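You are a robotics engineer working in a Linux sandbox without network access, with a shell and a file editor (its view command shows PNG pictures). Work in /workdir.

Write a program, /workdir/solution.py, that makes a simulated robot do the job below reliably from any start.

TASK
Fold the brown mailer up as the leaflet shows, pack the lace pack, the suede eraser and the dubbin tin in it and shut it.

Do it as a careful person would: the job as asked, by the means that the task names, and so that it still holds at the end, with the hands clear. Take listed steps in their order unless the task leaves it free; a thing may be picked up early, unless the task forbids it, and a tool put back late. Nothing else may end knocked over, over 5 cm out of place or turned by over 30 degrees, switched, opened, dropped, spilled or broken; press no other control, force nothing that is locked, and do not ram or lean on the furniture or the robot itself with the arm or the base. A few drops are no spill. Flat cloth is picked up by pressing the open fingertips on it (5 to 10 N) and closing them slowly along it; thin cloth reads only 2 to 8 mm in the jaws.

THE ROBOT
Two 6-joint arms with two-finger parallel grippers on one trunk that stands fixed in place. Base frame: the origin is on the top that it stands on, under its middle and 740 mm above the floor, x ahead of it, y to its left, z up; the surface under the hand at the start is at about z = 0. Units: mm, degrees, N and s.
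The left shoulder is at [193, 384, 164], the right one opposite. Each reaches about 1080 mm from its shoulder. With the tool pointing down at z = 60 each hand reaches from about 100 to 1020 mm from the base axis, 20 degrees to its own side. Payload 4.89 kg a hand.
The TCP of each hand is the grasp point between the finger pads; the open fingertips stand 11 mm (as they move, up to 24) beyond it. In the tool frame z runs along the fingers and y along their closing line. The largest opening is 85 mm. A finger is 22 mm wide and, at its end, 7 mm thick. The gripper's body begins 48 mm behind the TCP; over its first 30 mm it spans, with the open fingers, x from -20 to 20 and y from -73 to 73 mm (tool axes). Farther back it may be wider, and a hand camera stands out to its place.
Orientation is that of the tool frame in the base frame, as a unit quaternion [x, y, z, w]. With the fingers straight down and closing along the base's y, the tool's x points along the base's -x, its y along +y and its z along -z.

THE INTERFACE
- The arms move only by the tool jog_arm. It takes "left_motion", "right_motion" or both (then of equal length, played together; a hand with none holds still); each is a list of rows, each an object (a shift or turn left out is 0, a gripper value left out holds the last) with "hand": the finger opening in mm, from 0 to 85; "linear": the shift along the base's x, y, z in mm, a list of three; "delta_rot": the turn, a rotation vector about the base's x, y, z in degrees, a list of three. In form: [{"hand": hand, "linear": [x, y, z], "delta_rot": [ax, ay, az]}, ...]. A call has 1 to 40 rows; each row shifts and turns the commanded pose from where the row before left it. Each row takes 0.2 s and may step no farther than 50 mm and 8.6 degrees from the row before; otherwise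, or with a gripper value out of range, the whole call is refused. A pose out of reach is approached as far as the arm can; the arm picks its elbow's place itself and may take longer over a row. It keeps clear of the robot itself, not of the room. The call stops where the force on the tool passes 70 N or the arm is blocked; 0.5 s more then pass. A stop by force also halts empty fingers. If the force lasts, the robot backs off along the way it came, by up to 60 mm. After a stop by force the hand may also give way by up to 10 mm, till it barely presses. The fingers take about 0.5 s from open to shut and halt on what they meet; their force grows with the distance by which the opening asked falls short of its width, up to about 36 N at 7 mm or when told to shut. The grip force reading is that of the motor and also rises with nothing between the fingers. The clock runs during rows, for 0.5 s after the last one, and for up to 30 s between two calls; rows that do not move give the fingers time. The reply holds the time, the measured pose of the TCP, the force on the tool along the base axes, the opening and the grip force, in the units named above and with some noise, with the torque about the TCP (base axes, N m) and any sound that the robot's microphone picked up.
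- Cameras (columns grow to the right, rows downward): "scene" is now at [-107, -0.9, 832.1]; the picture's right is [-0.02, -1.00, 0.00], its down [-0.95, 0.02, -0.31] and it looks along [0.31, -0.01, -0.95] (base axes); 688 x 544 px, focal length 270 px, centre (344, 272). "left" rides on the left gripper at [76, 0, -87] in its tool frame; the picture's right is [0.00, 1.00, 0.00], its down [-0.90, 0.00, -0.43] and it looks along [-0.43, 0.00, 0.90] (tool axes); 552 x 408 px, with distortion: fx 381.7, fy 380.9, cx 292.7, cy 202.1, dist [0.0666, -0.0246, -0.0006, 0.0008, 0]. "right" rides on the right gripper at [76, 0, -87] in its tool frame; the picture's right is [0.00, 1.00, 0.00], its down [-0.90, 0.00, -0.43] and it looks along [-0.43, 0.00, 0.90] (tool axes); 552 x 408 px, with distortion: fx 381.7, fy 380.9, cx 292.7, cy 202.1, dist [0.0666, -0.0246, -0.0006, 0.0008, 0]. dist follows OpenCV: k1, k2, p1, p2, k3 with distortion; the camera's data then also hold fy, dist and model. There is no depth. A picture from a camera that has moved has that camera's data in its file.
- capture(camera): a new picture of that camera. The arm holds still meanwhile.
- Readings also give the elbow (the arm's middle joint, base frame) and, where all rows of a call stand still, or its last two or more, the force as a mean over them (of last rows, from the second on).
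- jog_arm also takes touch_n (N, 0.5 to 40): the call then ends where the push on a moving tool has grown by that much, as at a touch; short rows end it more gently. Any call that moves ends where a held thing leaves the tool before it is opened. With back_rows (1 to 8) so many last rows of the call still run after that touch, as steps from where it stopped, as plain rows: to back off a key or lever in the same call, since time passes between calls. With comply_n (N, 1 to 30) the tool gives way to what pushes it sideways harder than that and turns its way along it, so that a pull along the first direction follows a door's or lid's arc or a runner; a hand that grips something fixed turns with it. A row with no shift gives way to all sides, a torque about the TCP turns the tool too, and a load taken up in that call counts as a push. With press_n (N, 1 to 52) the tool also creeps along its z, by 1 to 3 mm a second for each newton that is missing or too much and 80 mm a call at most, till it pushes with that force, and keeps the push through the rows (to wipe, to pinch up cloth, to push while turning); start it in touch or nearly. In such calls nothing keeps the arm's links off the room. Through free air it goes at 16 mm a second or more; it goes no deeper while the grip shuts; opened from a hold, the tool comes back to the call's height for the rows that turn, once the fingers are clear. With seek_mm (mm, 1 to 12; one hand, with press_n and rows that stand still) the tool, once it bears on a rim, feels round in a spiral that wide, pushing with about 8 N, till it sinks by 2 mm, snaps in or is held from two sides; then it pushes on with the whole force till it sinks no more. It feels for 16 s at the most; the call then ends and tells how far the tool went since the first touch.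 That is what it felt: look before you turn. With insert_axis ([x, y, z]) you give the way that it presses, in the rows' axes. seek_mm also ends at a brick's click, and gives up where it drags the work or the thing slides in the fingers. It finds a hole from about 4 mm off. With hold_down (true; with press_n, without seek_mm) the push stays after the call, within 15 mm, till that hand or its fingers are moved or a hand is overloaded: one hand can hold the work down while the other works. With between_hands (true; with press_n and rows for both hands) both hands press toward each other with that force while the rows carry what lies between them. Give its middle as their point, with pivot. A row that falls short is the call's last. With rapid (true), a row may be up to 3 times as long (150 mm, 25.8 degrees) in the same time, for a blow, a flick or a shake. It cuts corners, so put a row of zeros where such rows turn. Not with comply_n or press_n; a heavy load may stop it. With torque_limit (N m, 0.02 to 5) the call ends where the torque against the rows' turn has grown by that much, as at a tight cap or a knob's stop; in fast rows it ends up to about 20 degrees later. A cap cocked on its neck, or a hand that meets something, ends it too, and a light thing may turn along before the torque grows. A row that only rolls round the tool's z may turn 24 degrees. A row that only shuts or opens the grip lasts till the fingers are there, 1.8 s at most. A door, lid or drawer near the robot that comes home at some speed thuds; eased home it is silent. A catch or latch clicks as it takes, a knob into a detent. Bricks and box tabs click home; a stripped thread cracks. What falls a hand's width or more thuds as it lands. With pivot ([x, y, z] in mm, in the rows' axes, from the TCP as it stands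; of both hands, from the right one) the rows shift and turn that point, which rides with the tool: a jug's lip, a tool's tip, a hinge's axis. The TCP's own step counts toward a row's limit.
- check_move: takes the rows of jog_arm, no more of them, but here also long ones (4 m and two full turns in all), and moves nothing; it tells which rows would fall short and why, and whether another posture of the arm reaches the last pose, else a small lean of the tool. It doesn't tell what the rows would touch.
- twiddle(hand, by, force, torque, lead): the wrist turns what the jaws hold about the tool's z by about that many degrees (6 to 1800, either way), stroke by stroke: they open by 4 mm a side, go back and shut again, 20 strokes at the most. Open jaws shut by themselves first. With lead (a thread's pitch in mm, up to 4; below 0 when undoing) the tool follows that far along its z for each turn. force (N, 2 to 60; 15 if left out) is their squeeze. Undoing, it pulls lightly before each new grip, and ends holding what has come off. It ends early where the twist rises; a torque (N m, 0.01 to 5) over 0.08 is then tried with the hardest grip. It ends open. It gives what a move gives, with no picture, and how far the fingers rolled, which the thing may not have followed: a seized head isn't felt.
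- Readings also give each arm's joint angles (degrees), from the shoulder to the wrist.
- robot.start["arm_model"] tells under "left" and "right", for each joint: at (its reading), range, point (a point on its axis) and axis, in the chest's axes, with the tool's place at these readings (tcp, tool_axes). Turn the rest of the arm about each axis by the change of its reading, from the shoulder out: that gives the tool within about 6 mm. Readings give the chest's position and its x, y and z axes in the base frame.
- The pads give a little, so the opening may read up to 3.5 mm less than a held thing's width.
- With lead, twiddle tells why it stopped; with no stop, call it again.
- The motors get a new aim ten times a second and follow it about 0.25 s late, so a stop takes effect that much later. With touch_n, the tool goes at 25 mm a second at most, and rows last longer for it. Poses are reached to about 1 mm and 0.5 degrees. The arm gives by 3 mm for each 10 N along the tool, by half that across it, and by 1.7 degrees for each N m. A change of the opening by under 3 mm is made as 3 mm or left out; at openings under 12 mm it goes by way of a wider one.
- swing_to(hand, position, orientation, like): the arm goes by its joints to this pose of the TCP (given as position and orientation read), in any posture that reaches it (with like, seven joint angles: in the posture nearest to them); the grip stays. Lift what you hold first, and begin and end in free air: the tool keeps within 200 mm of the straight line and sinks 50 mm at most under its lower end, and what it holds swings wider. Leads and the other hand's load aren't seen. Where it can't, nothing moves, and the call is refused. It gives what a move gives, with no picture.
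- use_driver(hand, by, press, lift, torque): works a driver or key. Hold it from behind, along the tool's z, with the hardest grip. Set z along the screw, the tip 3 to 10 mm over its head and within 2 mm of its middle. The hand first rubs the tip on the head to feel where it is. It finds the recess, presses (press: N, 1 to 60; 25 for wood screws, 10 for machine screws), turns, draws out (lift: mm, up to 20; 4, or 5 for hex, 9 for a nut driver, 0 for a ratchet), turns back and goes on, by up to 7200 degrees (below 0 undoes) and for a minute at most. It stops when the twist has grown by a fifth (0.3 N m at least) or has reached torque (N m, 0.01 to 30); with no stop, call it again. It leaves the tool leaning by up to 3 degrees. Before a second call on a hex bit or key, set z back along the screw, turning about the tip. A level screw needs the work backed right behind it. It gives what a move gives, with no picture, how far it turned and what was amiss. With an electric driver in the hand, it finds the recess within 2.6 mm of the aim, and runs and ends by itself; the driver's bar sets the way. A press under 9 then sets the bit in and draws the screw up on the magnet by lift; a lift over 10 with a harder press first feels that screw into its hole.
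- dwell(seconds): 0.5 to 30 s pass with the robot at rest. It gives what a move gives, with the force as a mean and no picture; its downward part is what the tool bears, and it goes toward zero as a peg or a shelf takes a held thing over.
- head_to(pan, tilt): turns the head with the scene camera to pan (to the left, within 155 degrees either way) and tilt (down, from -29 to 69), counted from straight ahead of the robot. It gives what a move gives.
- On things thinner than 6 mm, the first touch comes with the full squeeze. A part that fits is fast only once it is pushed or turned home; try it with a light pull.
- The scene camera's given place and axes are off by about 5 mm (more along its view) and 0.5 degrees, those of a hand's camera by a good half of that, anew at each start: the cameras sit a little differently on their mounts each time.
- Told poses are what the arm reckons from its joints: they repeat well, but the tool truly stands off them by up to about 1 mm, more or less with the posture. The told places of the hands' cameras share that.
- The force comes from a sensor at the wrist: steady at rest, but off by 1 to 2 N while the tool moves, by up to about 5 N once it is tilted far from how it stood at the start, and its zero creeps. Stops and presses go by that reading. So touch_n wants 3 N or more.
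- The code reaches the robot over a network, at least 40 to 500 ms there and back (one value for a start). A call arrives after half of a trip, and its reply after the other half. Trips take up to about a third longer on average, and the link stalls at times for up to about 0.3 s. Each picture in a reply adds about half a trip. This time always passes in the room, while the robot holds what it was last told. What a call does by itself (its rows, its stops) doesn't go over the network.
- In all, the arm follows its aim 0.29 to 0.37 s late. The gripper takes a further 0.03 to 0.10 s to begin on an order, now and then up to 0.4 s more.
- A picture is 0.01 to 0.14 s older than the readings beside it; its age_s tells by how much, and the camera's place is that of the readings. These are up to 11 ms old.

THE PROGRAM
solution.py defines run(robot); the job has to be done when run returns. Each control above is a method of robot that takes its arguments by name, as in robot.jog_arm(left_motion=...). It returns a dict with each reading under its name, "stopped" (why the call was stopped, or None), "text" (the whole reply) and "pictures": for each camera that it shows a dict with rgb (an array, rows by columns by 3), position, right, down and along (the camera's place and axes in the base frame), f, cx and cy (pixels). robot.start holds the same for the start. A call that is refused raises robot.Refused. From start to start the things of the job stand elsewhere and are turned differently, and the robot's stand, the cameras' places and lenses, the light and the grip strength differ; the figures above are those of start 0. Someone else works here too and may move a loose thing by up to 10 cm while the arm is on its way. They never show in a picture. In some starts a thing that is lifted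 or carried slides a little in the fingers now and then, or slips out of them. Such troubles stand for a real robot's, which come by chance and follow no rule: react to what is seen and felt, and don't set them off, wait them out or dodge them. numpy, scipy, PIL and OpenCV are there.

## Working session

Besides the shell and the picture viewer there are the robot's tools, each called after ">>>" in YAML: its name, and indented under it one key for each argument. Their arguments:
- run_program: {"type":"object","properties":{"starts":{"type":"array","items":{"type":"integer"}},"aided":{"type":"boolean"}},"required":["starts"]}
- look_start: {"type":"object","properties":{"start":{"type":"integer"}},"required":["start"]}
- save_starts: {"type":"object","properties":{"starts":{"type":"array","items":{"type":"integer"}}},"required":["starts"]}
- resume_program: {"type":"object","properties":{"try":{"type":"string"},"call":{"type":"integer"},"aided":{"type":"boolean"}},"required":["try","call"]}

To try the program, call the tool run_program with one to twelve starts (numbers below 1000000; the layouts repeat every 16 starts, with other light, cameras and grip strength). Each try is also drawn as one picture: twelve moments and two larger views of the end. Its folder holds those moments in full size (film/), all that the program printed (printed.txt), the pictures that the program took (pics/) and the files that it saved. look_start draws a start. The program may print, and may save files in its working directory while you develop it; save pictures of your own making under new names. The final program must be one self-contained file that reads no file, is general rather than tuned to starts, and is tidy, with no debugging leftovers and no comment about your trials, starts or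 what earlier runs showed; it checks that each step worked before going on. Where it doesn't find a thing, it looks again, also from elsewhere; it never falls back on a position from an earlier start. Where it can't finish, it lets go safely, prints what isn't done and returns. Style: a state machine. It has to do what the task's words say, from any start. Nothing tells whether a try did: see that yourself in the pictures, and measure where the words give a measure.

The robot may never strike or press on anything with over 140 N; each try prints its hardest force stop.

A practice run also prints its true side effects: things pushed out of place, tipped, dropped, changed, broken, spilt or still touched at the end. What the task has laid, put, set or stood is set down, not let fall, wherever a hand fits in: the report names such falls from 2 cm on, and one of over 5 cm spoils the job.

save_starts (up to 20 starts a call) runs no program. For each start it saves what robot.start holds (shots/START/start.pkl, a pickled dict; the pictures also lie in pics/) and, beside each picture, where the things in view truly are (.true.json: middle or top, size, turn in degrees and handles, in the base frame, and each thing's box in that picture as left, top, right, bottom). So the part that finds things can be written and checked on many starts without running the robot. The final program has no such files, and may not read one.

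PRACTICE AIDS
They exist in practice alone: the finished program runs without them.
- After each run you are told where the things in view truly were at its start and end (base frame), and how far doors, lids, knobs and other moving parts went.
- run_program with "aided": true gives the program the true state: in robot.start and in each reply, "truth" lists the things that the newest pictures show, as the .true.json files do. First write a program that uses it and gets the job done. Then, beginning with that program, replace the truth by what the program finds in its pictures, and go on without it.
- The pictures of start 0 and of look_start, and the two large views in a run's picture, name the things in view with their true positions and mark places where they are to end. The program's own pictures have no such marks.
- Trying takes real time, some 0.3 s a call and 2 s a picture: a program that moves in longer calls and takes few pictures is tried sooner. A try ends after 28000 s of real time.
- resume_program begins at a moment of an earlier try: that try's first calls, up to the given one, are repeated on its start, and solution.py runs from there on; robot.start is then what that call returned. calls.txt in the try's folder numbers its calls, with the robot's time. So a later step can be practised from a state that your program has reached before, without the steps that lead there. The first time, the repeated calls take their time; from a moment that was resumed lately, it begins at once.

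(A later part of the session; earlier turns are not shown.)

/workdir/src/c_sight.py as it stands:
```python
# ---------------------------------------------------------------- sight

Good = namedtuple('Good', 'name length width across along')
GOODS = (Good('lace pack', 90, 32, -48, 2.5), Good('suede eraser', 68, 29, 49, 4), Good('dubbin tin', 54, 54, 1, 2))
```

```bash
cd /workdir; cat mk.sh; wc -l src/*.py dev/*.py; cat src/a_core.py
```

```text
#!/bin/sh
cd /workdir && cat src/a_core.py src/b_paths.py src/c_sight.py src/d_job.py > solution.py
for f in "$@"; do cat dev/$f.py >> solution.py; done
python3 -m py_compile solution.py
   293 src/a_core.py
   143 src/b_paths.py
     6 src/c_sight.py
   363 src/d_job.py
    88 dev/base.py
    37 dev/chk.py
    53 dev/d_rig.py
    27 dev/e1.py
    14 dev/e10.py
    14 dev/e11.py
    11 dev/e12.py
    17 dev/e13.py
    35 dev/e14.py
    26 dev/e15.py
    10 dev/e16.py
    31 dev/e17.py
     7 dev/e2.py
     8 dev/e3.py
    16 dev/e4.py
    28 dev/e5.py
    15 dev/e6.py
     9 dev/e7.py
    12 dev/e8.py
    13 dev/e9.py
    90 dev/geo.py
    55 dev/kin.py
    15 dev/lay.py
   227 dev/m1_core.py
    78 dev/m2_paths.py
   246 dev/m3_steps.py
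    16 dev/mont.py
    21 dev/p1.py
    22 dev/p2.py
    28 dev/p3.py
    24 dev/p4.py
    39 dev/p5.py
    19 dev/p6.py
    29 dev/p7.py
    16 dev/p8.py
    14 dev/show.py
    19 dev/t1.py
    11 dev/t10.py
     4 dev/t11.py
    15 dev/t12.py
    19 dev/t13.py
    19 dev/t14.py
     6 dev/t15.py
    14 dev/t16.py
     8 dev/t17.py
    22 dev/t18.py
    16 dev/t19.py
    27 dev/t2.py
    16 dev/t20.py
    11 dev/t21.py
    26 dev/t3.py
    19 dev/t4.py
    16 dev/t5.py
    16 dev/t6.py
    22 dev/t7.py
     8 dev/t8.py
    13 dev/t9.py
    28 dev/tools.py
    35 dev/x_resume.py
    87 dev/x_truth.py
     8 dev/y1.py
    22 dev/y2.py
  2722 total
"""Fold the mailer, pack the three goods and shut the lid.

The job is a state machine: each state works one stroke with both hands, then the right hand's
camera measures the mailer, and the state is left only when its goal is seen or heard to hold.
"""
import re
from collections import namedtuple

import cv2
import numpy as np
from scipy.optimize import least_squares
from scipy.spatial.transform import Rotation

X, Y, Z = np.eye(3)
LEFT, RIGHT = -1, 1
HIGH = 290.0


class Failed(Exception):
    """A stroke did not go as planned."""


class Slipped(Failed):
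    """The fingers lost what they held."""


# ---------------------------------------------------------------- poses

def vec(*values):
    return np.array(values, float)


def unit(v):
    return v / np.linalg.norm(v)


def cosd(degrees):
    return np.cos(np.radians(degrees))


def sind(degrees):
    return np.sin(np.radians(degrees))


def spin(degrees):
    """Matrix of a rotation vector."""
    return Rotation.from_rotvec(degrees, degrees=True).as_matrix()


def bearing(azimuth, tilt=90):
    """Unit vector that leans from the vertical by tilt toward an azimuth."""
    return vec(cosd(azimuth) * sind(tilt), sind(azimuth) * sind(tilt), cosd(tilt))


def fingertip(opening):
    """How far the fingertips stand beyond the TCP."""
    return np.interp(opening, [0, 20, 40, 60, 85], [23.8, 23.9, 22.5, 18.9, 10.8])


def between(knots, count):
    """The knots of a path with count points on each leg."""
    return [point for a, b in zip(knots, knots[1:]) for point in np.linspace(a, b, count + 1)[1:]]


class Pose(namedtuple('Pose', 'point axes offset opening')):
    """A point of the tool (offset, in tool axes) at a place, with the jaws' opening."""

    @property
    def tcp(self):
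        return self.point - self.axes @ self.offset

    def shifted(self, shift):
        return self._replace(point=self.point + shift)

    def backed(self, distance):
        return self.shifted(-distance * self.axes[:, 2])

    def at_height(self, z):
        return self.shifted((z - self.point[2]) * Z)

    def raised(self):
        return self.at_height(max(self.point[2], HIGH))

    def opened(self, opening):
        return self._replace(opening=opening)

    def turned(self, centre, axis, degrees):
        turn = spin(axis * degrees)
        return self._replace(point=centre + turn @ (self.point - centre), axes=turn @ self.axes)


class Frame:
    """A frame on the table; side LEFT mirrors it, so one stroke serves both sides."""

    def __init__(self, x, y, yaw, z=0.0, side=RIGHT):
        self.x, self.y, self.yaw, self.z = x, y, yaw, z
        self.origin = vec(x, y, z)
        self.axes = np.column_stack([side * bearing(yaw), bearing(yaw + 90), Z])

    def mirrored(self, side):
        return Frame(self.x, self.y, self.yaw, self.z, side)

    def point(self, u, v, z):
        return self.origin + self.axes @ vec(u, v, z)

    def way(self, u, v, z):
        return self.axes @ vec(u, v, z)

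    def local(self, point):
        return (point - self.origin) @ self.axes

    def near(self, other, distance, degrees=180):
        return np.linalg.norm(self.origin - other.origin) < distance and abs(self.yaw - other.yaw) < degrees

    def tool(self, tip, camera, lean=(0, 0), lead=0.0, opening=0.0):
        """Fingertip at tip, wrist leaning (azimuth, tilt), camera toward an azimuth.

        lead moves the reference point along the tool's x, to an edge of the fingertip."""
        z = -self.axes @ bearing(*lean)
        x = self.axes @ bearing(camera)
        x = unit(x - z * (x @ z))
        return Pose(self.point(*tip), np.column_stack([x, np.cross(z, x), z]),
                    vec(lead, 0, fingertip(opening)), opening)

    def against(self, spot, normal, camera, lean=(0, 0)):
        """Shut fingertip touching a spot on a face that has this outward normal."""
        pose, normal = self.tool(spot, camera, lean), self.way(*normal)
        return pose.shifted(normal * (np.abs(normal @ pose.axes[:, :2]) @ [11, 7]))


BASE = Frame(0, 0, 0)


# ---------------------------------------------------------------- hands

class Link:
    """The robot, its newest readings and the clicks that it has heard."""

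    def __init__(self, robot):
        self.robot, self.reading, self.clicks = robot, robot.start, 0

    def call(self, control, **arguments):
        try:
            self.reading = getattr(self.robot, control)(**arguments)
        except self.robot.Refused as refusal:
            raise Failed(f'the robot refused a move: {refusal}')
        self.clicks += self.reading['text'].count('click')
        return self.reading['stopped']


class Hand:
    """One arm, moved along lists of poses."""

    def __init__(self, link, side):
        self.link, self.name = link, 'left' if side == LEFT else 'right'
        self.home = BASE.tool((350, 240 if side == LEFT else -340, HIGH), -110 * side)
        self.aim = self.measured(self.home).opened(float(self.read('opening')))

    def read(self, what):
        return np.array(self.link.reading[f'{self.name}_{what}'], float)

    def measured(self, like):
        """The pose that the arm reports, referred to the same tool point as like."""
        axes = Rotation.from_quat(self.read('orientation')).as_matrix()
        return like._replace(point=self.read('position') + axes @ like.offset, axes=axes)

    def track(self, poses, step, turn):
        """Poses on the way through the given ones, one for each row."""
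        track, last = [], self.aim
        for pose in poses:
            start = last.tcp + last.axes @ pose.offset
            twist = Rotation.from_matrix(pose.axes @ last.axes.T).as_rotvec(degrees=True)
            count = int(max(np.linalg.norm(pose.point - start) / step, np.linalg.norm(twist) / turn)) + 1
            track += [Pose(start + share * (pose.point - start), spin(twist * share) @ last.axes, pose.offset,
                           last.opening + share * (pose.opening - last.opening))
                      for share in np.arange(1, count + 1) / count]
            last = pose
        return track

    def rows(self, track):
        return [{'linear': (pose.tcp - last.tcp).tolist(),
                 'delta_rot': Rotation.from_matrix(pose.axes @ last.axes.T).as_rotvec(degrees=True).tolist(),
                 'hand': float(np.clip(pose.opening, 0, 85))}
                for last, pose in zip([self.aim] + track, track)]

    def jog(self, rows, **options):
        return self.link.call('jog_arm', **{self.name + '_motion': rows}, **options)

    def move(self, *poses, step=44.0, turn=8.0, holding=False):
        """Follow the poses, step mm a row. Card that leaves the jaws matters only when holding."""
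        track = self.track(poses, step, turn)
        while track:
            part, track = track[:40], track[40:]
            stopped = self.jog(self.rows(part))
            if not stopped:
                self.aim = part[-1]
                continue
            row = re.search(r'row (\d+)', stopped)
            done = int(np.clip(int(row.group(1)), 1, len(part))) if row else len(part)
            self.aim = self.measured(part[done - 1])
            if 'left the tool' not in stopped:
                raise Failed(f'the {self.name} arm {stopped}')
            if holding:
                raise Slipped(f'the {self.name} hand lost its hold')
            track = self.track(part[done:] + track or part[-1:], step, turn)

    def fly(self, *poses, **options):
        """Move through free air and check that the arm got there."""
        goal = poses[-1]
        for _ in range(3):
            self.move(*poses, **options)
            self.aim, poses = self.measured(goal), [goal]
            if np.linalg.norm(self.aim.point - goal.point) < 1.2:
                return
        if np.linalg.norm(self.aim.point - goal.point) > 4:
            raise Failed(f'the {self.name} arm cannot reach {goal.point.round()}')

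    def reach(self, *poses):
        """Travel above everything, and come down to the first pose."""
        start, end = self.aim.raised(), poses[0].raised()
        passes_shoulder = (start.point[1] - 440) * (end.point[1] - 440) < 0
        detour = [self.home.shifted(vec(40, 200, 10))] if passes_shoulder else []
        self.fly(start, *detour, end, *poses)

    def grip(self, opening):
        """Set the jaws, wait for them and return what they read."""
        self.jog([{'hand': opening}] * 4)
        self.aim = self.aim.opened(opening)
        return float(self.read('opening'))

    def pinch(self, pose, opening, approach=0):
        """Come astride one sheet of card and shut the jaws on it."""
        self.reach(pose.opened(opening).backed(approach), pose.opened(opening))
        if not 1.5 < self.grip(0) < 8:
            raise Failed('there is no card between the jaws')

    def withdraw(self):
        """Let go of the card, and draw the fingers straight back."""
        if self.aim.point[2] > HIGH - 10:
            return
        if self.aim.opening + 1.5 < self.read('opening') < 60:
            self.grip(min(float(self.read('opening')) + 22, 85))
        self.move(self.aim.backed(20), step=10)
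        self.move(self.aim.backed(25), self.aim.backed(25).raised())

    def park(self):
        """Clear the way for the other hand."""
        self.withdraw()
        if np.linalg.norm(self.aim.point - self.home.point) > 20:
            self.reach(self.home)

    def feel(self, pose, force=3.0, step=1.0, missed=None):
        """Move toward the pose till the tool touches; missed is the complaint if it does not."""
        touched = self.jog(self.rows(self.track([pose], step, 8.0)[:40]), touch_n=force)
        self.aim = self.measured(pose)
        if touched and 'as much as was asked' not in touched:
            raise Failed(f'the {self.name} arm {touched}')
        if missed and not touched:
            raise Failed(missed)
        return touched

    def land(self, pose, force=3.0):
        """Come down till the fingertips touch, near the pose."""
        self.reach(pose.shifted(12 * Z))
        self.feel(pose.shifted(-8 * Z), force, missed='there is nothing under the fingers')

    def bear(self, force):
        """Press down on what the fingertips touch, and keep the push."""
        self.jog([{}] * 6, press_n=force, hold_down=True, insert_axis=[0, 0, -1])
        self.aim = self.measured(self.aim)

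    def hold(self, pose, force):
        """Come down on the card and keep it pressed to the table."""
        self.land(pose, 4)
        self.bear(force)

    def catch_edge(self, pose, way, force):
        """From beside a cut edge, press the fingertip on it so that friction can lift it."""
        if pose.point[2] < 3:
            self.land(pose.at_height(0))
            self.move(self.aim.shifted(0.35 * Z))
        else:
            self.reach(pose)
        idle = self.read('wrist_force')
        self.feel(self.aim.shifted(23 * way), step=0.7, missed='the edge of the card is not there')
        for _ in range(6):
            lack = force + (self.read('wrist_force') - idle) @ way
            if lack < 1:
                break
            self.move(self.aim.shifted(way * np.clip(0.4 * lack, 0.8, 2.5)), step=1)
        return self.aim
```

```bash
cd /workdir; cat src/b_paths.py src/c_sight.py
```

```text
# ---------------------------------------------------------------- paths
# In a mailer's frame u runs to the right and v toward the lid, from the middle of the floor.

FLAT_PLACE = Frame(210, -115, -85)
FRONT_PLACE = Frame(278, -80, -72)
EAR_PLACES = {RIGHT: Frame(282, -78, -78), LEFT: Frame(295, -75, -93)}
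SIDE_PLACES = {LEFT: Frame(295, -75, -93), RIGHT: Frame(290, 10, -85)}
BOX_PLACE = Frame(315, -20, -82)
LEFT_ASIDE = BASE.tool((110, 760, 440), 180)

SIDE_RAISE = [(264, 4, 0, 0), (256, 4, 0, 0), (243, 46, 0, 0), (221, 80, 8, 0), (168, 108, 25, 40), (118, 122, 35, 85),
              (80, 125, 35, 85), (58, 119, 35, 85), (42, 103, 35, 80)]
SIDE_REGRIP = [(70, 135, 35, 85), (85, 100, 35, 85)]
SIDE_ROLL = [(34, 80, 35, 68), (40, 56, 20, 53), (56, 36, 5, 35), (59, 21, 0, 32)]
SIDE_SQUEEZE = [(25, 21), (19, 21), (14, 21), (11, 21), (10, 20), (9, 18.5), (8, 17), (7, 15.5)]
FLAP_CREASE = [(-3, 3), (-15, 30), (-28, 60), (-38, 85), (-42, 105)]
FLAP_GATHER = [(-8, 25, 24, 80), (0, 52, 24, 80), (8, 75, 24, 80), (10, 95, 22, 70), (10, 110, 20, 52),
               (10, 120, 20, 38.8), (30, 120, 0, 38.8), (47, 120, -17, 38.8), (64, 120, -34, 38.8)]
PACKING = [(98, 0), (66, 0), (55, 0.25), (45, 0.52), (36, 0.78), (28, 1)]
LID_PUSH = [(64, 36, -34, 38.8), (68, 36, -5, 62), (78, 30, 0, 62), (86, 25, 0, 62), (90, 25, 0, 62)]


def on_wall(end, angle, along, out=0.0):
    """(v, z) of a point of the front (-1) or back (1) wall, out from its middle plane."""
    return end * (51.5 + along * cosd(angle) + out * sind(angle)), 1.6 + along * sind(angle) - out * cosd(angle)


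def on_lid(lid, flap, along, out=0.0):
    """(v, z) of a point along the flap from its crease (below 0: along the lid), out from its outside."""
    angle = lid + flap * (along > 0)
    return (vec(51.5, 77.1) + 99.5 * vec(-sind(lid), cosd(lid)) + along * vec(-sind(angle), cosd(angle))
            + (out + 1.6) * vec(cosd(angle), sind(angle)))


def floor_hold_pose(M):
    return M.tool((40, -8, 7), -130, (-130, 18), opening=70)


def panel_hold_pose(M):
    return M.tool((158, 0, 3.2), 20, (20, 28), lead=11)


def side_hold_pose(M):
    return M.tool((92.3, 10, 78), 0, (0, 25))


def front_pinch_pose(M, u=50, lean=12):
    return M.tool((u, -51.5, 42), 0, (0, lean))


def flap_pinch_pose(M, angle, u=0, lean=0):
    """Jaws on the tuck flap, with the back wall and the lid standing at this angle."""
    return M.tool((u, 51.5, 206), 0, (0, lean)).turned(M.point(0, 51.5, 1.6), np.cross(M.way(0, 1, 0), Z), angle - 90)


def chain_hook_pose(M, angle):
    """Finger behind the far end of the tuck flap."""
    camera, tilt = np.interp(angle, [40, 72], [0, 70]), np.interp(angle, [40, 50, 72], [0, 8, 34])
    return M.against((10, *on_wall(1, angle, 241)), (0, 1, 0), camera, (90, tilt)).backed(-24)


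def back_push_pose(M, angle):
    along = np.interp(angle, [76, 82, 90, 100], [190, 150, 105, 58])
    tilt = np.interp(angle, [90, 100, 150], [36, 33, 0])
    return M.against((10, *on_wall(1, angle, along, 1.6)), (0, sind(angle), -cosd(angle)), 70, (90, tilt))


def front_hook_pose(M, angle, below=14):
    v, z = on_wall(-1, angle, 75.5, 1.6)
    return M.tool((-30, v, max(z - below, 2)), -90, lead=-11)


def front_push_pose(M, angle):
    lean = -90, np.interp(angle, [110, 150], [0, 10])
    return M.against((-30, *on_wall(-1, angle, 58, 1.6)), (0, -sind(angle), -cosd(angle)), -90, lean)


def ear_spot(end, angle, along, height):
    spot = (85 + along * cosd(angle) + 1.6 * sind(angle),
            end * (51.5 - along * sind(angle) + 1.6 * cosd(angle)), height)
    return spot, (sind(angle), end * cosd(angle), 0)


def back_ear_pose(M, angle, along=34):
    return M.against(*ear_spot(1, angle, along, 16), -5, (-5, 45))


def front_ear_pose(M, angle):
    return M.against(*ear_spot(-1, angle, 30, 48), 0)


def side_pose(M, u, z, lean, opening):
    """Jaws across the side wall, the inner finger's tip at (u, z)."""
    centre = (u + opening / 2 * cosd(lean), -16, z - opening / 2 * sind(lean))
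    return M.tool(centre, -90, (0, lean), opening=opening)


def wing_pose(M, angle):
    spot = (77.5 + 40 * cosd(angle) + 1.6 * sind(angle), 51.5 - 40 * sind(angle) + 1.6 * cosd(angle), 125)
    lean = np.interp(angle, [40, 100, 170], [10, -55, -62]), np.interp(angle, [100, 170], [20, 32])
    return M.against(spot, (sind(angle), cosd(angle), 0), -90, lean)


def crease_pose(M, lid, flap):
    """Jaws on the tuck flap, pointing at its crease."""
    return M.tool((42, *on_lid(lid, flap, 30, -1.6)), 0, (-90, lid + flap))


def jaws_across(M, tip, finger, lean, opening):
    """Jaws across the lid with the front (-1) or the rear (1) finger's tip at (v, z); lean is backward."""
    v, z = tip - finger * opening / 2 * vec(cosd(lean), -sind(lean))
    return M.tool((20, v, z), 0, (90, lean), opening=opening)


def gather_pose(M, lid, flap, lean, opening):
    return jaws_across(M, on_lid(lid, flap, 36), -1, lean, opening)


def lid_pose(M, lid, behind, lean, opening):
    return jaws_across(M, on_lid(lid, 0, -behind), 1, lean, opening)


def carry_pose(place, z, opening):
    """Jaws across a good whose length runs along the place's u."""
    return place.tool((0, 0, z), 0, (0, 12), opening=opening)


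def packing_pose(B, good, z, share):
    """Jaws in the box, a share of the way to a good's place; the wrist stays over the middle."""
    pose = B.tool((share * good.across, good.along, z), -90, (-90, 12), opening=good.width)
    return pose.turned(pose.point, B.way(0, 1, 0), -share * good.across / 2)


def view_pose(eye, target, below):
    """The hand's camera at eye, looking at target, with the picture's lower side toward below."""
    along = unit(target - eye)
    down = unit(below - along * (below @ along))
    x, z = -0.903 * down - 0.429 * along, -0.429 * down + 0.903 * along
    axes = np.column_stack([unit(x), np.cross(down, along), unit(z)])
    tip = vec(0, 0, fingertip(85))
    return Pose(eye + axes @ (tip - vec(76, 0, -87)), axes, tip, 85.0)


# ---------------------------------------------------------------- sight

Good = namedtuple('Good', 'name length width across along')
GOODS = (Good('lace pack', 90, 32, -48, 2.5), Good('suede eraser', 68, 29, 49, 4), Good('dubbin tin', 54, 54, 1, 2))
```

```bash
cd /workdir; cat src/d_job.py; cat dev/x_truth.py dev/show.py dev/x_resume.py
```

```text
# ---------------------------------------------------------------- the job

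State = namedtuple('State', 'aim stroke reached tries')


class Job:
    """The strokes, and the states that run them."""

    def __init__(self, robot):
        self.link = Link(robot)
        self.left, self.right = Hand(self.link, LEFT), Hand(self.link, RIGHT)
        self.hands = {LEFT: self.left, RIGHT: self.right}
        self.eye = Eye(self.right)
        self.locked, self.packed, self.lid_down = set(), set(), False
        self.attempt = 0

    @property
    def box(self):
        return self.eye.box

    def folded(self, crease, least, side=0):
        return self.eye.folds[crease, side] >= least

    def states(self):
        def ears(side):
            return State('fold the ears in', lambda: self.fold_ears(side),
                         lambda: self.folded('back ear', 45, side) and self.folded('front ear', 78, side), 3)

        def roll(side):
            return State('start an outer wall', lambda: self.roll(side), lambda: self.folded('outer', 14, side), 3)

        def lock(side):
            return State('lock an inner wall', lambda: self.fold_side(side), lambda: side in self.locked, 4)

        def pack(good):
            return State(f'pack the {good.name}', lambda: self.pack(good), lambda: good in self.packed, 5)

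        def wing(side):
            return State('fold a wing', lambda: self.fold_wing(side), lambda: self.folded('wing', 83, side), 3)

        return [
            State('find the mailer', self.survey, lambda: self.box is not None, 3),
            State('lift the lid off the table', self.raise_lid, lambda: self.folded('back', 11), 4),
            State('make room round the mailer', self.shift, lambda: self.box.near(FLAT_PLACE, 10, 5), 9),
            State('raise the lid', self.raise_lid, lambda: self.folded('back', 27), 3),
            State('fold the back wall', self.crease_back, lambda: self.folded('back', 70), 3),
            State('move the mailer out', self.carry, lambda: self.box.near(FRONT_PLACE, 18, 6), 3),
            State('raise the front wall', self.raise_front, lambda: self.folded('front', 14), 4),
            State('fold the front wall', self.crease_front, lambda: self.folded('front', 74), 3),
            ears(RIGHT), ears(LEFT), roll(LEFT), lock(LEFT), roll(RIGHT), lock(RIGHT),
            State('set the box ready', self.set_ready, lambda: self.box.near(BOX_PLACE, 12, 4), 3),
            *map(pack, GOODS),
            wing(LEFT), wing(RIGHT),
            State('fold the tuck flap', self.crease_flap, lambda: self.folded('flap', 35), 3),
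            State('shut the lid', self.shut, lambda: self.lid_down, 3),
        ]

    def work(self, state):
        """Repeat a state's stroke till its goal holds."""
        trouble = 'it does not stay so'
        for self.attempt in range(state.tries):
            if state.reached():
                return
            try:
                state.stroke()
            except Failed as failure:
                trouble = str(failure)
                print(f'{state.aim}: {trouble}')
            self.clear()
            self.eye.look()
        if not state.reached():
            raise Failed(trouble)

    def clear(self):
        """Take both hands off the mailer."""
        self.right.withdraw()
        if np.linalg.norm(self.left.aim.point - LEFT_ASIDE.point) > 5:
            self.left.park()

    # -- holding and moving the mailer

    def take_front(self, side, goal=None, **grip):
        """Pinch the front wall with that side's hand and slide the mailer to the goal."""
        hand = self.hands[side]
        self.hands[-side].park()
        hand.pinch(front_pinch_pose(self.box.mirrored(side), **grip), 44)
        if goal:
            self.slide(side, goal, **grip)

    def slide(self, side, goal, **grip):
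        hand, there = self.hands[side], front_pinch_pose(goal.mirrored(side), **grip)
        hand.fly(hand.aim.shifted(2 * Z), there.shifted(2 * Z), there, step=10, turn=3, holding=True)
        self.eye.box = goal

    def take_flap(self, **grip):
        """Pinch the tuck flap with the right hand and stand the back wall upright by it."""
        angle = self.eye.folds['back', 0]
        self.right.pinch(flap_pinch_pose(self.box, angle, **grip), 85, 60)
        self.right.move(*[flap_pinch_pose(self.box, a, **grip) for a in np.linspace(angle, 90, 8)],
                        step=8, turn=3, holding=True)

    def shift(self):
        if self.box.near(FLAT_PLACE, 10):
            self.turn(FLAT_PLACE.yaw)
        else:
            self.drag(FLAT_PLACE)

    def drag(self, goal):
        """Draw the blank along with a fingertip, which slips by a fifth of the way."""
        self.right.land(self.box.tool((20, -10, 3.2), 0, (-120, 20)))
        down = self.right.aim.shifted(-2 * Z)
        self.right.move(down, down, down.shifted(1.25 * (goal.origin - self.box.origin)), step=5)
        self.eye.box = Frame(goal.x, goal.y, self.box.yaw)

    def turn(self, yaw):
        """Pin the floor with one finger and push the lid round it with the other."""
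        B, side = self.box, LEFT if yaw < self.box.yaw else RIGHT
        pusher, pin = self.hands[side], self.hands[-side]
        v, z = on_wall(1, self.eye.folds['back', 0], 190)

        def spot(heading, gap=0):
            return Frame(B.x, B.y, heading, side=side).tool((72.5 + gap, v, z - 14), 0, (0, 14), lead=-11)

        pusher.park()
        pin.hold(B.mirrored(-side).tool((0, 0, 3.2), 0), 4)
        pusher.reach(spot(B.yaw, 25))
        beyond = yaw + 2.5 * side
        pusher.move(*[spot(heading) for heading in np.linspace(B.yaw, beyond, 12)], spot(beyond, 25), step=6)
        pusher.park()
        self.eye.box = Frame(B.x, B.y, yaw)

    def carry(self):
        self.take_flap()
        there = flap_pinch_pose(FRONT_PLACE, 90)
        self.right.move(self.right.aim.shifted(8 * Z), there.shifted(8 * Z), step=8, turn=3, holding=True)
        self.eye.box = FRONT_PLACE
        self.right.feel(there.shifted(-8 * Z))

    def set_ready(self):
        self.take_front(LEFT, BOX_PLACE)

    # -- folding

    def survey(self):
        self.right.withdraw()
        self.eye.survey()

    def raise_lid(self):
        """Lift the back wall, the lid and the flap as one, by friction on the flap's side edge.

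        The farther the blank is turned to the right, the sooner the flap would meet the holder's wrist."""
        M, angle = self.box.mirrored(LEFT), self.eye.folds['back', 0]
        self.right.hold(floor_hold_pose(self.box), 50)
        v, z = on_wall(1, angle, 196.5)
        start = M.local(self.left.catch_edge(M.tool((85, v, z - 8), 0, lead=-11), M.way(-1, 0, 0), 7).point)

        def arc(a):
            way = vec(*on_wall(1, a, 193.5, 1.3)) - on_wall(1, angle, 193.5, 1.3)
            tip = start + vec(np.interp(a - angle, [0, 8, 50, 100], [0, -2, -2.5, -1]), *way)
            return M.tool(tip, 0, (0, np.interp(a, [15, 60], [0, 14])), lead=-11)

        top = np.interp(self.box.yaw, [-122, -105, -94], [72, 86, 104])
        self.eye.expect(('back', 0), 0.65 * top - 30)
        self.left.move(*map(arc, np.arange(angle, top + 1, 2)), *map(arc, np.arange(top - 2, top / 2 - 3, -2)))
        self.left.move(self.left.aim.shifted(M.way(30, 0, 0)), step=5)
        self.left.fly(self.left.aim.shifted(M.way(60, 0, 60)))
        self.left.park()

    def crease_back(self):
        """Push the back wall far over, so that it springs back to upright."""
        B, hand, angle = self.box, self.right, self.eye.folds['back', 0]
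        hand.park()
        self.left.hold(panel_hold_pose(B.mirrored(LEFT)), 45)
        hand.reach(chain_hook_pose(B, angle).shifted(B.way(0, 18, 0)))
        self.eye.expect(('back', 0), 82)
        hand.move(*[chain_hook_pose(B, a) for a in np.linspace(angle, 72, 8)], step=12)
        hand.move(*[back_push_pose(B, a) for a in np.arange(76, 145, 4)], step=10)
        self.press(hand, 28 + 4 * self.attempt)
        hand.move(*[back_push_pose(B, a) for a in np.arange(140, 99, -4)], step=8)
        behind = back_push_pose(B, 100)
        hand.move(behind.shifted(B.way(0, 35, 0)), behind.shifted(B.way(0, 70, 30)), step=8)
        hand.fly(hand.aim.shifted(B.way(0, 20, 0)).raised())

    def press(self, hand, force):
        hand.bear(force)
        hand.bear(force)
        hand.move(hand.aim.shifted(10 * Z), step=10)

    def raise_front(self):
        """Lift the front wall by friction on its edge."""
        B, angle = self.box, self.eye.folds['front', 0]
        self.right.hold(B.tool((35, -18, 3.2), 0, (0, 10), lead=11), 45)
        v, z = on_wall(-1, angle, 75.5)
        start = self.left.catch_edge(B.tool((-35, v - 11, z - 8), -90, lead=-11), B.way(0, 1, 0), 12)

        def arc(a):
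            way = vec(*on_wall(-1, a, 75.5, 1.6)) - on_wall(-1, angle, 75.5, 1.6)
            return start.shifted(B.way(0, *way) + B.way(0, -3, -10) * np.interp(a, [20, 45], [0, 1]))

        self.eye.expect(('front', 0), 25)
        self.left.move(*map(arc, np.arange(angle, 61, 2)), step=4)
        self.left.move(self.left.aim.shifted(B.way(0, -45, -25)), step=5)
        self.left.park()

    def crease_front(self):
        """Push the front wall far over, so that it springs back to upright."""
        B, hand, angle = self.box, self.right, self.eye.folds['front', 0]
        hand.park()
        self.left.hold(panel_hold_pose(B.mirrored(LEFT)), 45)
        hand.reach(front_hook_pose(B, angle).shifted(B.way(0, -12, 0)))
        self.eye.expect(('front', 0), 86)
        hand.move(*[front_hook_pose(B, a) for a in np.arange(angle, 75, 4)], step=6)
        hand.move(*[front_push_pose(B, a) for a in np.linspace(90, 144, 13)], step=7)
        self.press(hand, 31 + 3 * self.attempt)
        hand.move(*[front_push_pose(B, a) for a in np.linspace(140, 90, 12)], front_hook_pose(B, 70), step=8)
        hand.fly(hand.aim.raised())

    def fold_ears(self, side):
        self.take_front(-side, EAR_PLACES[side])
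        hand, M = self.hands[side], self.box.mirrored(side)
        if not self.folded('back ear', 45, side):
            start = back_ear_pose(M, -22, 38).shifted(M.way(0, 9, 0))
            hand.reach(start.shifted(M.way(70, 0, 50)), start)
            self.eye.expect(('back ear', side), 66)
            hand.move(*[back_ear_pose(M, a) for a in between([-20, 135, 40], 20)], step=10)
            hand.fly(hand.aim.shifted(M.way(50, -10, 40)))
        if not self.folded('front ear', 78, side):
            hand.reach(front_ear_pose(M, -45))
            self.eye.expect(('front ear', side), 88)
            for swing in ([-45, 90, 168], [168, 75]):
                hand.move(*[front_ear_pose(M, a) for a in between(swing, 13)], step=8)
        hand.park()
        if side == RIGHT:
            self.slide(LEFT, EAR_PLACES[LEFT])

    def roll(self, side):
        """Tip the mailer onto a side wall, so that the table starts its crease."""
        self.take_front(-side, SIDE_PLACES[side])
        hand, M = self.hands[-side], self.box.mirrored(side)
        home, crease, axis = hand.aim, M.point(88, 0, 1.6), np.cross(Z, M.way(1, 0, 0))
        self.eye.expect(('outer', side), 25)
        hand.fly(*[home.turned(crease, axis, a).shifted(min(a / 5, 1.5) * Z) for a in between([0, 60, 0], 20)],
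                 holding=True)

    def fold_side(self, side):
        """Roll the side wall up and over the ears, squeeze its tab into the slot and press it home."""
        if side == LEFT:
            self.take_flap(u=35, lean=8)
        else:
            self.take_front(LEFT)
        hand, M, clicks = self.hands[side], self.box.mirrored(side), self.link.clicks
        begun = self.folded('inner', 30, side)
        path = [side_pose(M, *knot) for knot in (SIDE_REGRIP if begun else SIDE_RAISE) + SIDE_ROLL]
        hand.reach(path[0])
        for crease in ('outer', 'top', 'inner'):
            self.eye.expect((crease, side), 90)
        hand.move(*path[1:], step=7, turn=4)
        for opening, z in SIDE_SQUEEZE:
            hand.aim = hand.aim.opened(opening)
            hand.move(*[side_pose(M, 89.5 - (max(opening + 1, 9.5) + opening) / 2, z, 0, opening)] * 4, step=3)
        hand.grip(22)
        top = M.tool((85, -12, 80), -90)
        hand.move(hand.aim.at_height(100), top.at_height(100), step=20)
        if hand.feel(top.shifted(-8 * Z)):
            hand.bear(15)
        hand.park()
        if self.link.clicks == clicks:
            raise Failed('the tab did not click')
        self.locked.add(side)

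    def fold_wing(self, side):
        self.take_front(-side, u=38, lean=8)
        hand, M = self.hands[side], self.box.mirrored(side)
        hand.reach(wing_pose(M, -25))
        self.eye.expect(('wing', side), 90)
        for swing in ([-25, 80, 185], [185, 70]):
            hand.move(*[wing_pose(M, a) for a in between(swing, 14)], step=10)
        hand.park()

    def crease_flap(self):
        self.take_front(LEFT, u=38, lean=8)
        B, hand = self.box, self.right
        hand.pinch(crease_pose(B, *FLAP_CREASE[0]), 70)
        self.eye.expect(('flap', 0), 47)
        hand.move(*[crease_pose(B, *knot) for knot in between(FLAP_CREASE, 8) + between([FLAP_CREASE[-1], (5, 45)], 16)],
                  step=8, turn=4, holding=True)
        hand.park()
        self.left.grip(25)
        self.left.move(self.left.aim.shifted(B.way(0, -3, 45)), step=20)
        self.left.move(self.left.aim.shifted(B.way(0, -40, 10)))

    def shut(self):
        """Gather flap and lid between the jaws, swing them into the box and push the lid home."""
        B, hand = self.box, self.right
        hand.park()
        self.left.hold(side_hold_pose(B.mirrored(LEFT)), 22)
        hand.reach(gather_pose(B, *FLAP_GATHER[0]))
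        for crease in ('lid', 'flap'):
            self.eye.expect((crease, 0), 90)
        hand.move(*[gather_pose(B, *knot) for knot in between(FLAP_GATHER, 6)], step=6, turn=4)
        hand.move(*[lid_pose(B, *knot) for knot in between(LID_PUSH, 6)], step=6, turn=4)
        hand.bear(10)
        hand.park()
        self.left.park()
        hand.land(B.tool((0, -35, 80), 0))
        print('lid z', hand.aim.point[2])
        self.lid_down = hand.aim.point[2] < 80.5

    # -- packing

    def pack(self, good):
        self.left.reach(LEFT_ASIDE)
        self.pick(good)
        self.put(good)
        self.packed.add(good)

    def pick(self, good):
        hand = self.right
        place = self.eye.find(good)
        astride = carry_pose(place, 0, good.width + 14)
        hand.fly(astride.at_height(34))
        hand.feel(astride.at_height(-2), 4, missed='there is nothing under the fingers')
        floor = hand.aim.point[2]
        hand.move(carry_pose(place, floor + 3.5, good.width).opened(astride.opening))
        width = hand.grip(good.width - 8)
        print('   floor', floor, 'width', width, hand.read('grasp_force'))
        if abs(width - good.width) > 5:
            raise Failed(f'the {good.name} is not between the jaws')
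        hand.move(hand.aim.at_height(45), step=12, holding=True)

    def put(self, good):
        """Carry a good low to the box, over its rim and down to its place on the floor."""
        B, hand = self.box, self.right
        path = [packing_pose(B, good, *knot).opened(hand.aim.opening) for knot in PACKING]
        beside = path[0].shifted(B.way(-150, -50, 0))
        hand.move(beside.at_height(45), beside, path[0], step=25, holding=True)
        self.eye.check_held(good)
        if hand.feel(path[1], 4, step=3):
            raise Failed(f'the {good.name} meets the rim')
        hand.move(*path[2:], step=8, holding=True)
        hand.feel(path[-1].at_height(0), 3.5, step=1.5)
        print('   down', B.local(hand.aim.point), hand.read('wrist_force') @ B.axes)
        hand.grip(good.width + 6)
        hand.move(*[pose.opened(hand.aim.opening) for pose in path[:0:-1]], step=12)
        hand.fly(hand.aim.shifted(B.way(0, -15, 0)).at_height(120), hand.aim.shifted(B.way(0, -25, 0)).raised())


def run(robot):
    job = Job(robot)
    states = job.states()
    while states:
        try:
            job.work(states[0])
        except Failed as failure:
            print(f'Could not {states[0].aim}: {failure}.')
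            print('Not done: ' + ', '.join(state.aim for state in states) + '.')
            break
        states.pop(0)
    try:
        job.clear()
        job.right.park()
    except Failed as failure:
        print(f'Could not clear the hands: {failure}.')


# ================================================================ DEV
import pickle, collections
np.set_printoptions(precision=1, suppress=True)
NAMES = {'back wall': ('back', 0), 'front wall': ('front', 0), 'lid': ('lid', 0), 'tuck flap': ('flap', 0)}
for _s, _n in ((LEFT, 'left'), (RIGHT, 'right')):
    for _a, _b in (('back ear', 'back ear'), ('front ear', 'front ear'), ('outer wall', 'outer'), ('wall top', 'top'), ('inner wall', 'inner'), ('lid wing', 'wing')):
        NAMES[f'{_n} {_a}'] = (_b, _s)
SHORT = {k: ''.join(w[0] for w in n.split()).upper() for n, k in NAMES.items()}
LOOKS = []; SEEN = {}; CALLS = [0]; TAG = ['']


def absorb(rep):
    for t in rep.get('truth') or []:
        SEEN[t['name'].replace('brown mailer ', '')] = dict(t, call=CALLS[0])


_call = Link.call
def call(self, control, **kw):
    s = _call(self, control, **kw); CALLS[0] += 1; absorb(self.reading)
    if 'heard' in self.reading['text']: print(f'  [{CALLS[0]}]', [l for l in self.reading['text'].splitlines() if 'heard' in l])
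    if s and 'as much as' not in s: print(f'  [{CALLS[0]}] stop:', s[:90])
    return s
Link.call = call


def snap(hand, kind, **more):
    rep = hand.link.robot.capture(camera=hand.name); CALLS[0] += 1; absorb(rep)
    pic = dict(rep['pictures'][hand.name]); rec = dict(pic, rgb=cv2.imencode('.png', pic['rgb'])[1])
    LOOKS.append(dict(pic=rec, kind=kind, tag=TAG[0], call=CALLS[0], seen=dict(SEEN), tcp=hand.read('position'), quat=hand.read('orientation'), opening=hand.read('opening'), **more))
    pickle.dump(LOOKS, open('looks.pkl', 'wb'))
    return pic


def fresh(name):
    return SEEN[name] if name in SEEN and SEEN[name]['call'] == CALLS[0] else None


def status():
    t = SEEN.get('brown mailer'); s = f"M{np.array(t['centre'][:2]).astype(int)} {t['yaw']:.0f}" + (f" tilt{t['tilt']}" if t['tilt'] > 1 else '') if t else ''
    return s + ' ' + ' '.join(f"{SHORT[k]}={SEEN[n]['now']:.0f}" for n, k in NAMES.items() if fresh(n) and abs(SEEN[n]['now']) > 1.5 and abs(SEEN[n]['now'] - 90) > 1.5)


class Eye:
    def __init__(s, hand):
        s.hand, s.box, s.folds = hand, None, collections.defaultdict(float)

    def expect(s, crease, angle): s.folds[crease] = angle

    def take(s, kind):
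        snap(s.hand, kind, guess=s.box and (s.box.x, s.box.y, s.box.yaw), folds=dict(s.folds))
        t = SEEN['brown mailer']; s.box = Frame(t['centre'][0], t['centre'][1], t['yaw'])
        for n, k in NAMES.items():
            if fresh(n): s.folds[k] = SEEN[n]['now']

    def survey(s):
        s.hand.reach(view_pose(vec(200, -85, 470), vec(200, -85, 0), X)); s.take('survey')
        for u in (-1, 0, 1):
            c = s.box.point(0, 50, 0); c[0] = max(c[0], 200)
            s.hand.fly(view_pose(c + 450 * Z, c, s.box.way(u, 0 if u else 1, 0) + s.box.way(0, .1, 0))); s.take('calib')

    def look(s):
        B = s.box; eye = B.point(0, -20, 420); eye[0] = max(eye[0], 190)
        s.hand.reach(view_pose(eye, B.point(0, 25, 0), B.way(0, 1, 0))); s.take('look')
        print(f"[{CALLS[0]}] {s.hand.link.reading['time_s']:.0f}s {TAG[0]}:", status())

    def find(s, good):
        s.hand.reach(view_pose(vec(150, 90, 300), vec(130, 260, 0), Y)); snap(s.hand, 'tray', good=good.name)
        for z in (120, 60):
            t = SEEN[good.name]; yaw = (t['yaw'] + 180) % 180 - 180 if good.length > good.width else -90
            place = Frame(t['centre'][0], t['centre'][1], yaw)
            s.hand.fly(carry_pose(place, z, 85)); snap(s.hand, 'hover', good=good.name)
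        t = SEEN[good.name]; yaw = (t['yaw'] + 180) % 180 - 180 if good.length > good.width else -90
        print('  ', good.name, t['centre'], t['yaw'])
        return Frame(t['centre'][0], t['centre'][1], yaw)

    def check_held(s, good):
        snap(s.hand, 'held', good=good.name); t = SEEN[good.name]
        print('   held', s.box.local(np.array(t['centre'])), t['yaw'] - s.box.yaw, t.get('tilt'), s.hand.read('opening'))


_work = Job.work
def work(self, state):
    TAG[0] = state.aim; _work(self, state)
    if state.aim.startswith('pack'): print('   in box', [(g.name[:4], self.box.local(np.array(SEEN[g.name]['centre'])), SEEN[g.name]['yaw'] - self.box.yaw) for g in GOODS if g in self.packed])
Job.work = work
import sys,pickle,cv2,numpy as np
def sheet(items,out,cols=4,scale=.6):
    ims=[]
    for im,tag in items:
        im=cv2.resize(np.ascontiguousarray(im),None,fx=scale,fy=scale,interpolation=cv2.INTER_AREA); cv2.putText(im,tag,(3,12),0,.42,(255,0,0)); ims.append(im)
    while len(ims)%cols: ims.append(ims[0]*0)
    cv2.imwrite(out,np.vstack([np.hstack(ims[i:i+cols]) for i in range(0,len(ims),cols)])[...,::-1])
def looks(run):
    L=pickle.load(open(f'/workdir/runs/{run}/looks.pkl','rb'))
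    for l in L: l['pic']['rgb']=cv2.imdecode(l['pic']['rgb'],1); l['run']=run
    return L
if __name__=='__main__':
    L=looks(sys.argv[1]); idx=eval(sys.argv[2]) if len(sys.argv)>2 else range(len(L))
    sheet([(L[i]['pic']['rgb'],f"{i} {L[i]['kind']} {L[i]['tag']}") for i in idx],'/workdir/tmp/m.png',int(sys.argv[3]) if len(sys.argv)>3 else 4,float(sys.argv[4]) if len(sys.argv)>4 else .6)


# ---- resume hook
def resume(robot, first=None, folds=None, locked=(), packed=()):
    robot.start = robot.dwell(seconds=0.5); absorb(robot.start)
    job = Job(robot)
    for k, v in (folds or {}).items(): job.eye.folds[k] = v
    job.locked |= set(locked); job.packed |= set(packed)
    if 'brown mailer' in SEEN:
        t = SEEN['brown mailer']; job.eye.box = Frame(t['centre'][0], t['centre'][1], t['yaw'])
        for n, k in NAMES.items():
            if fresh(n): job.eye.folds[k] = SEEN[n]['now']
    print('resumed', status())
    return job


def play(job, first, last=None):
    states = job.states()[first:last]
    for state in states:
        try: job.work(state)
        except Failed as failure:
            print(f'Could not {state.aim}: {failure}.'); return False
    return True


def forces(job, tag=''):
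    B = job.box; t = SEEN['brown mailer']
    print(f"  [{CALLS[0]}] {tag} L", B.local(job.left.measured(job.left.aim).point), job.left.read('wrist_force') @ B.axes, 'R', job.right.read('wrist_force') @ B.axes, np.array(t['centre']), t['yaw'], status().split(' ', 3)[-1])


def peek(job, tag, cams=('left', 'scene')):
    s = set()
    for c in cams:
        rep = job.link.robot.capture(camera=c); CALLS[0] += 1; absorb(rep); s |= set(status().split(' ')[2:])
    print(f'  [{CALLS[0]}] {tag}', status().split(']')[0], sorted(s))
```

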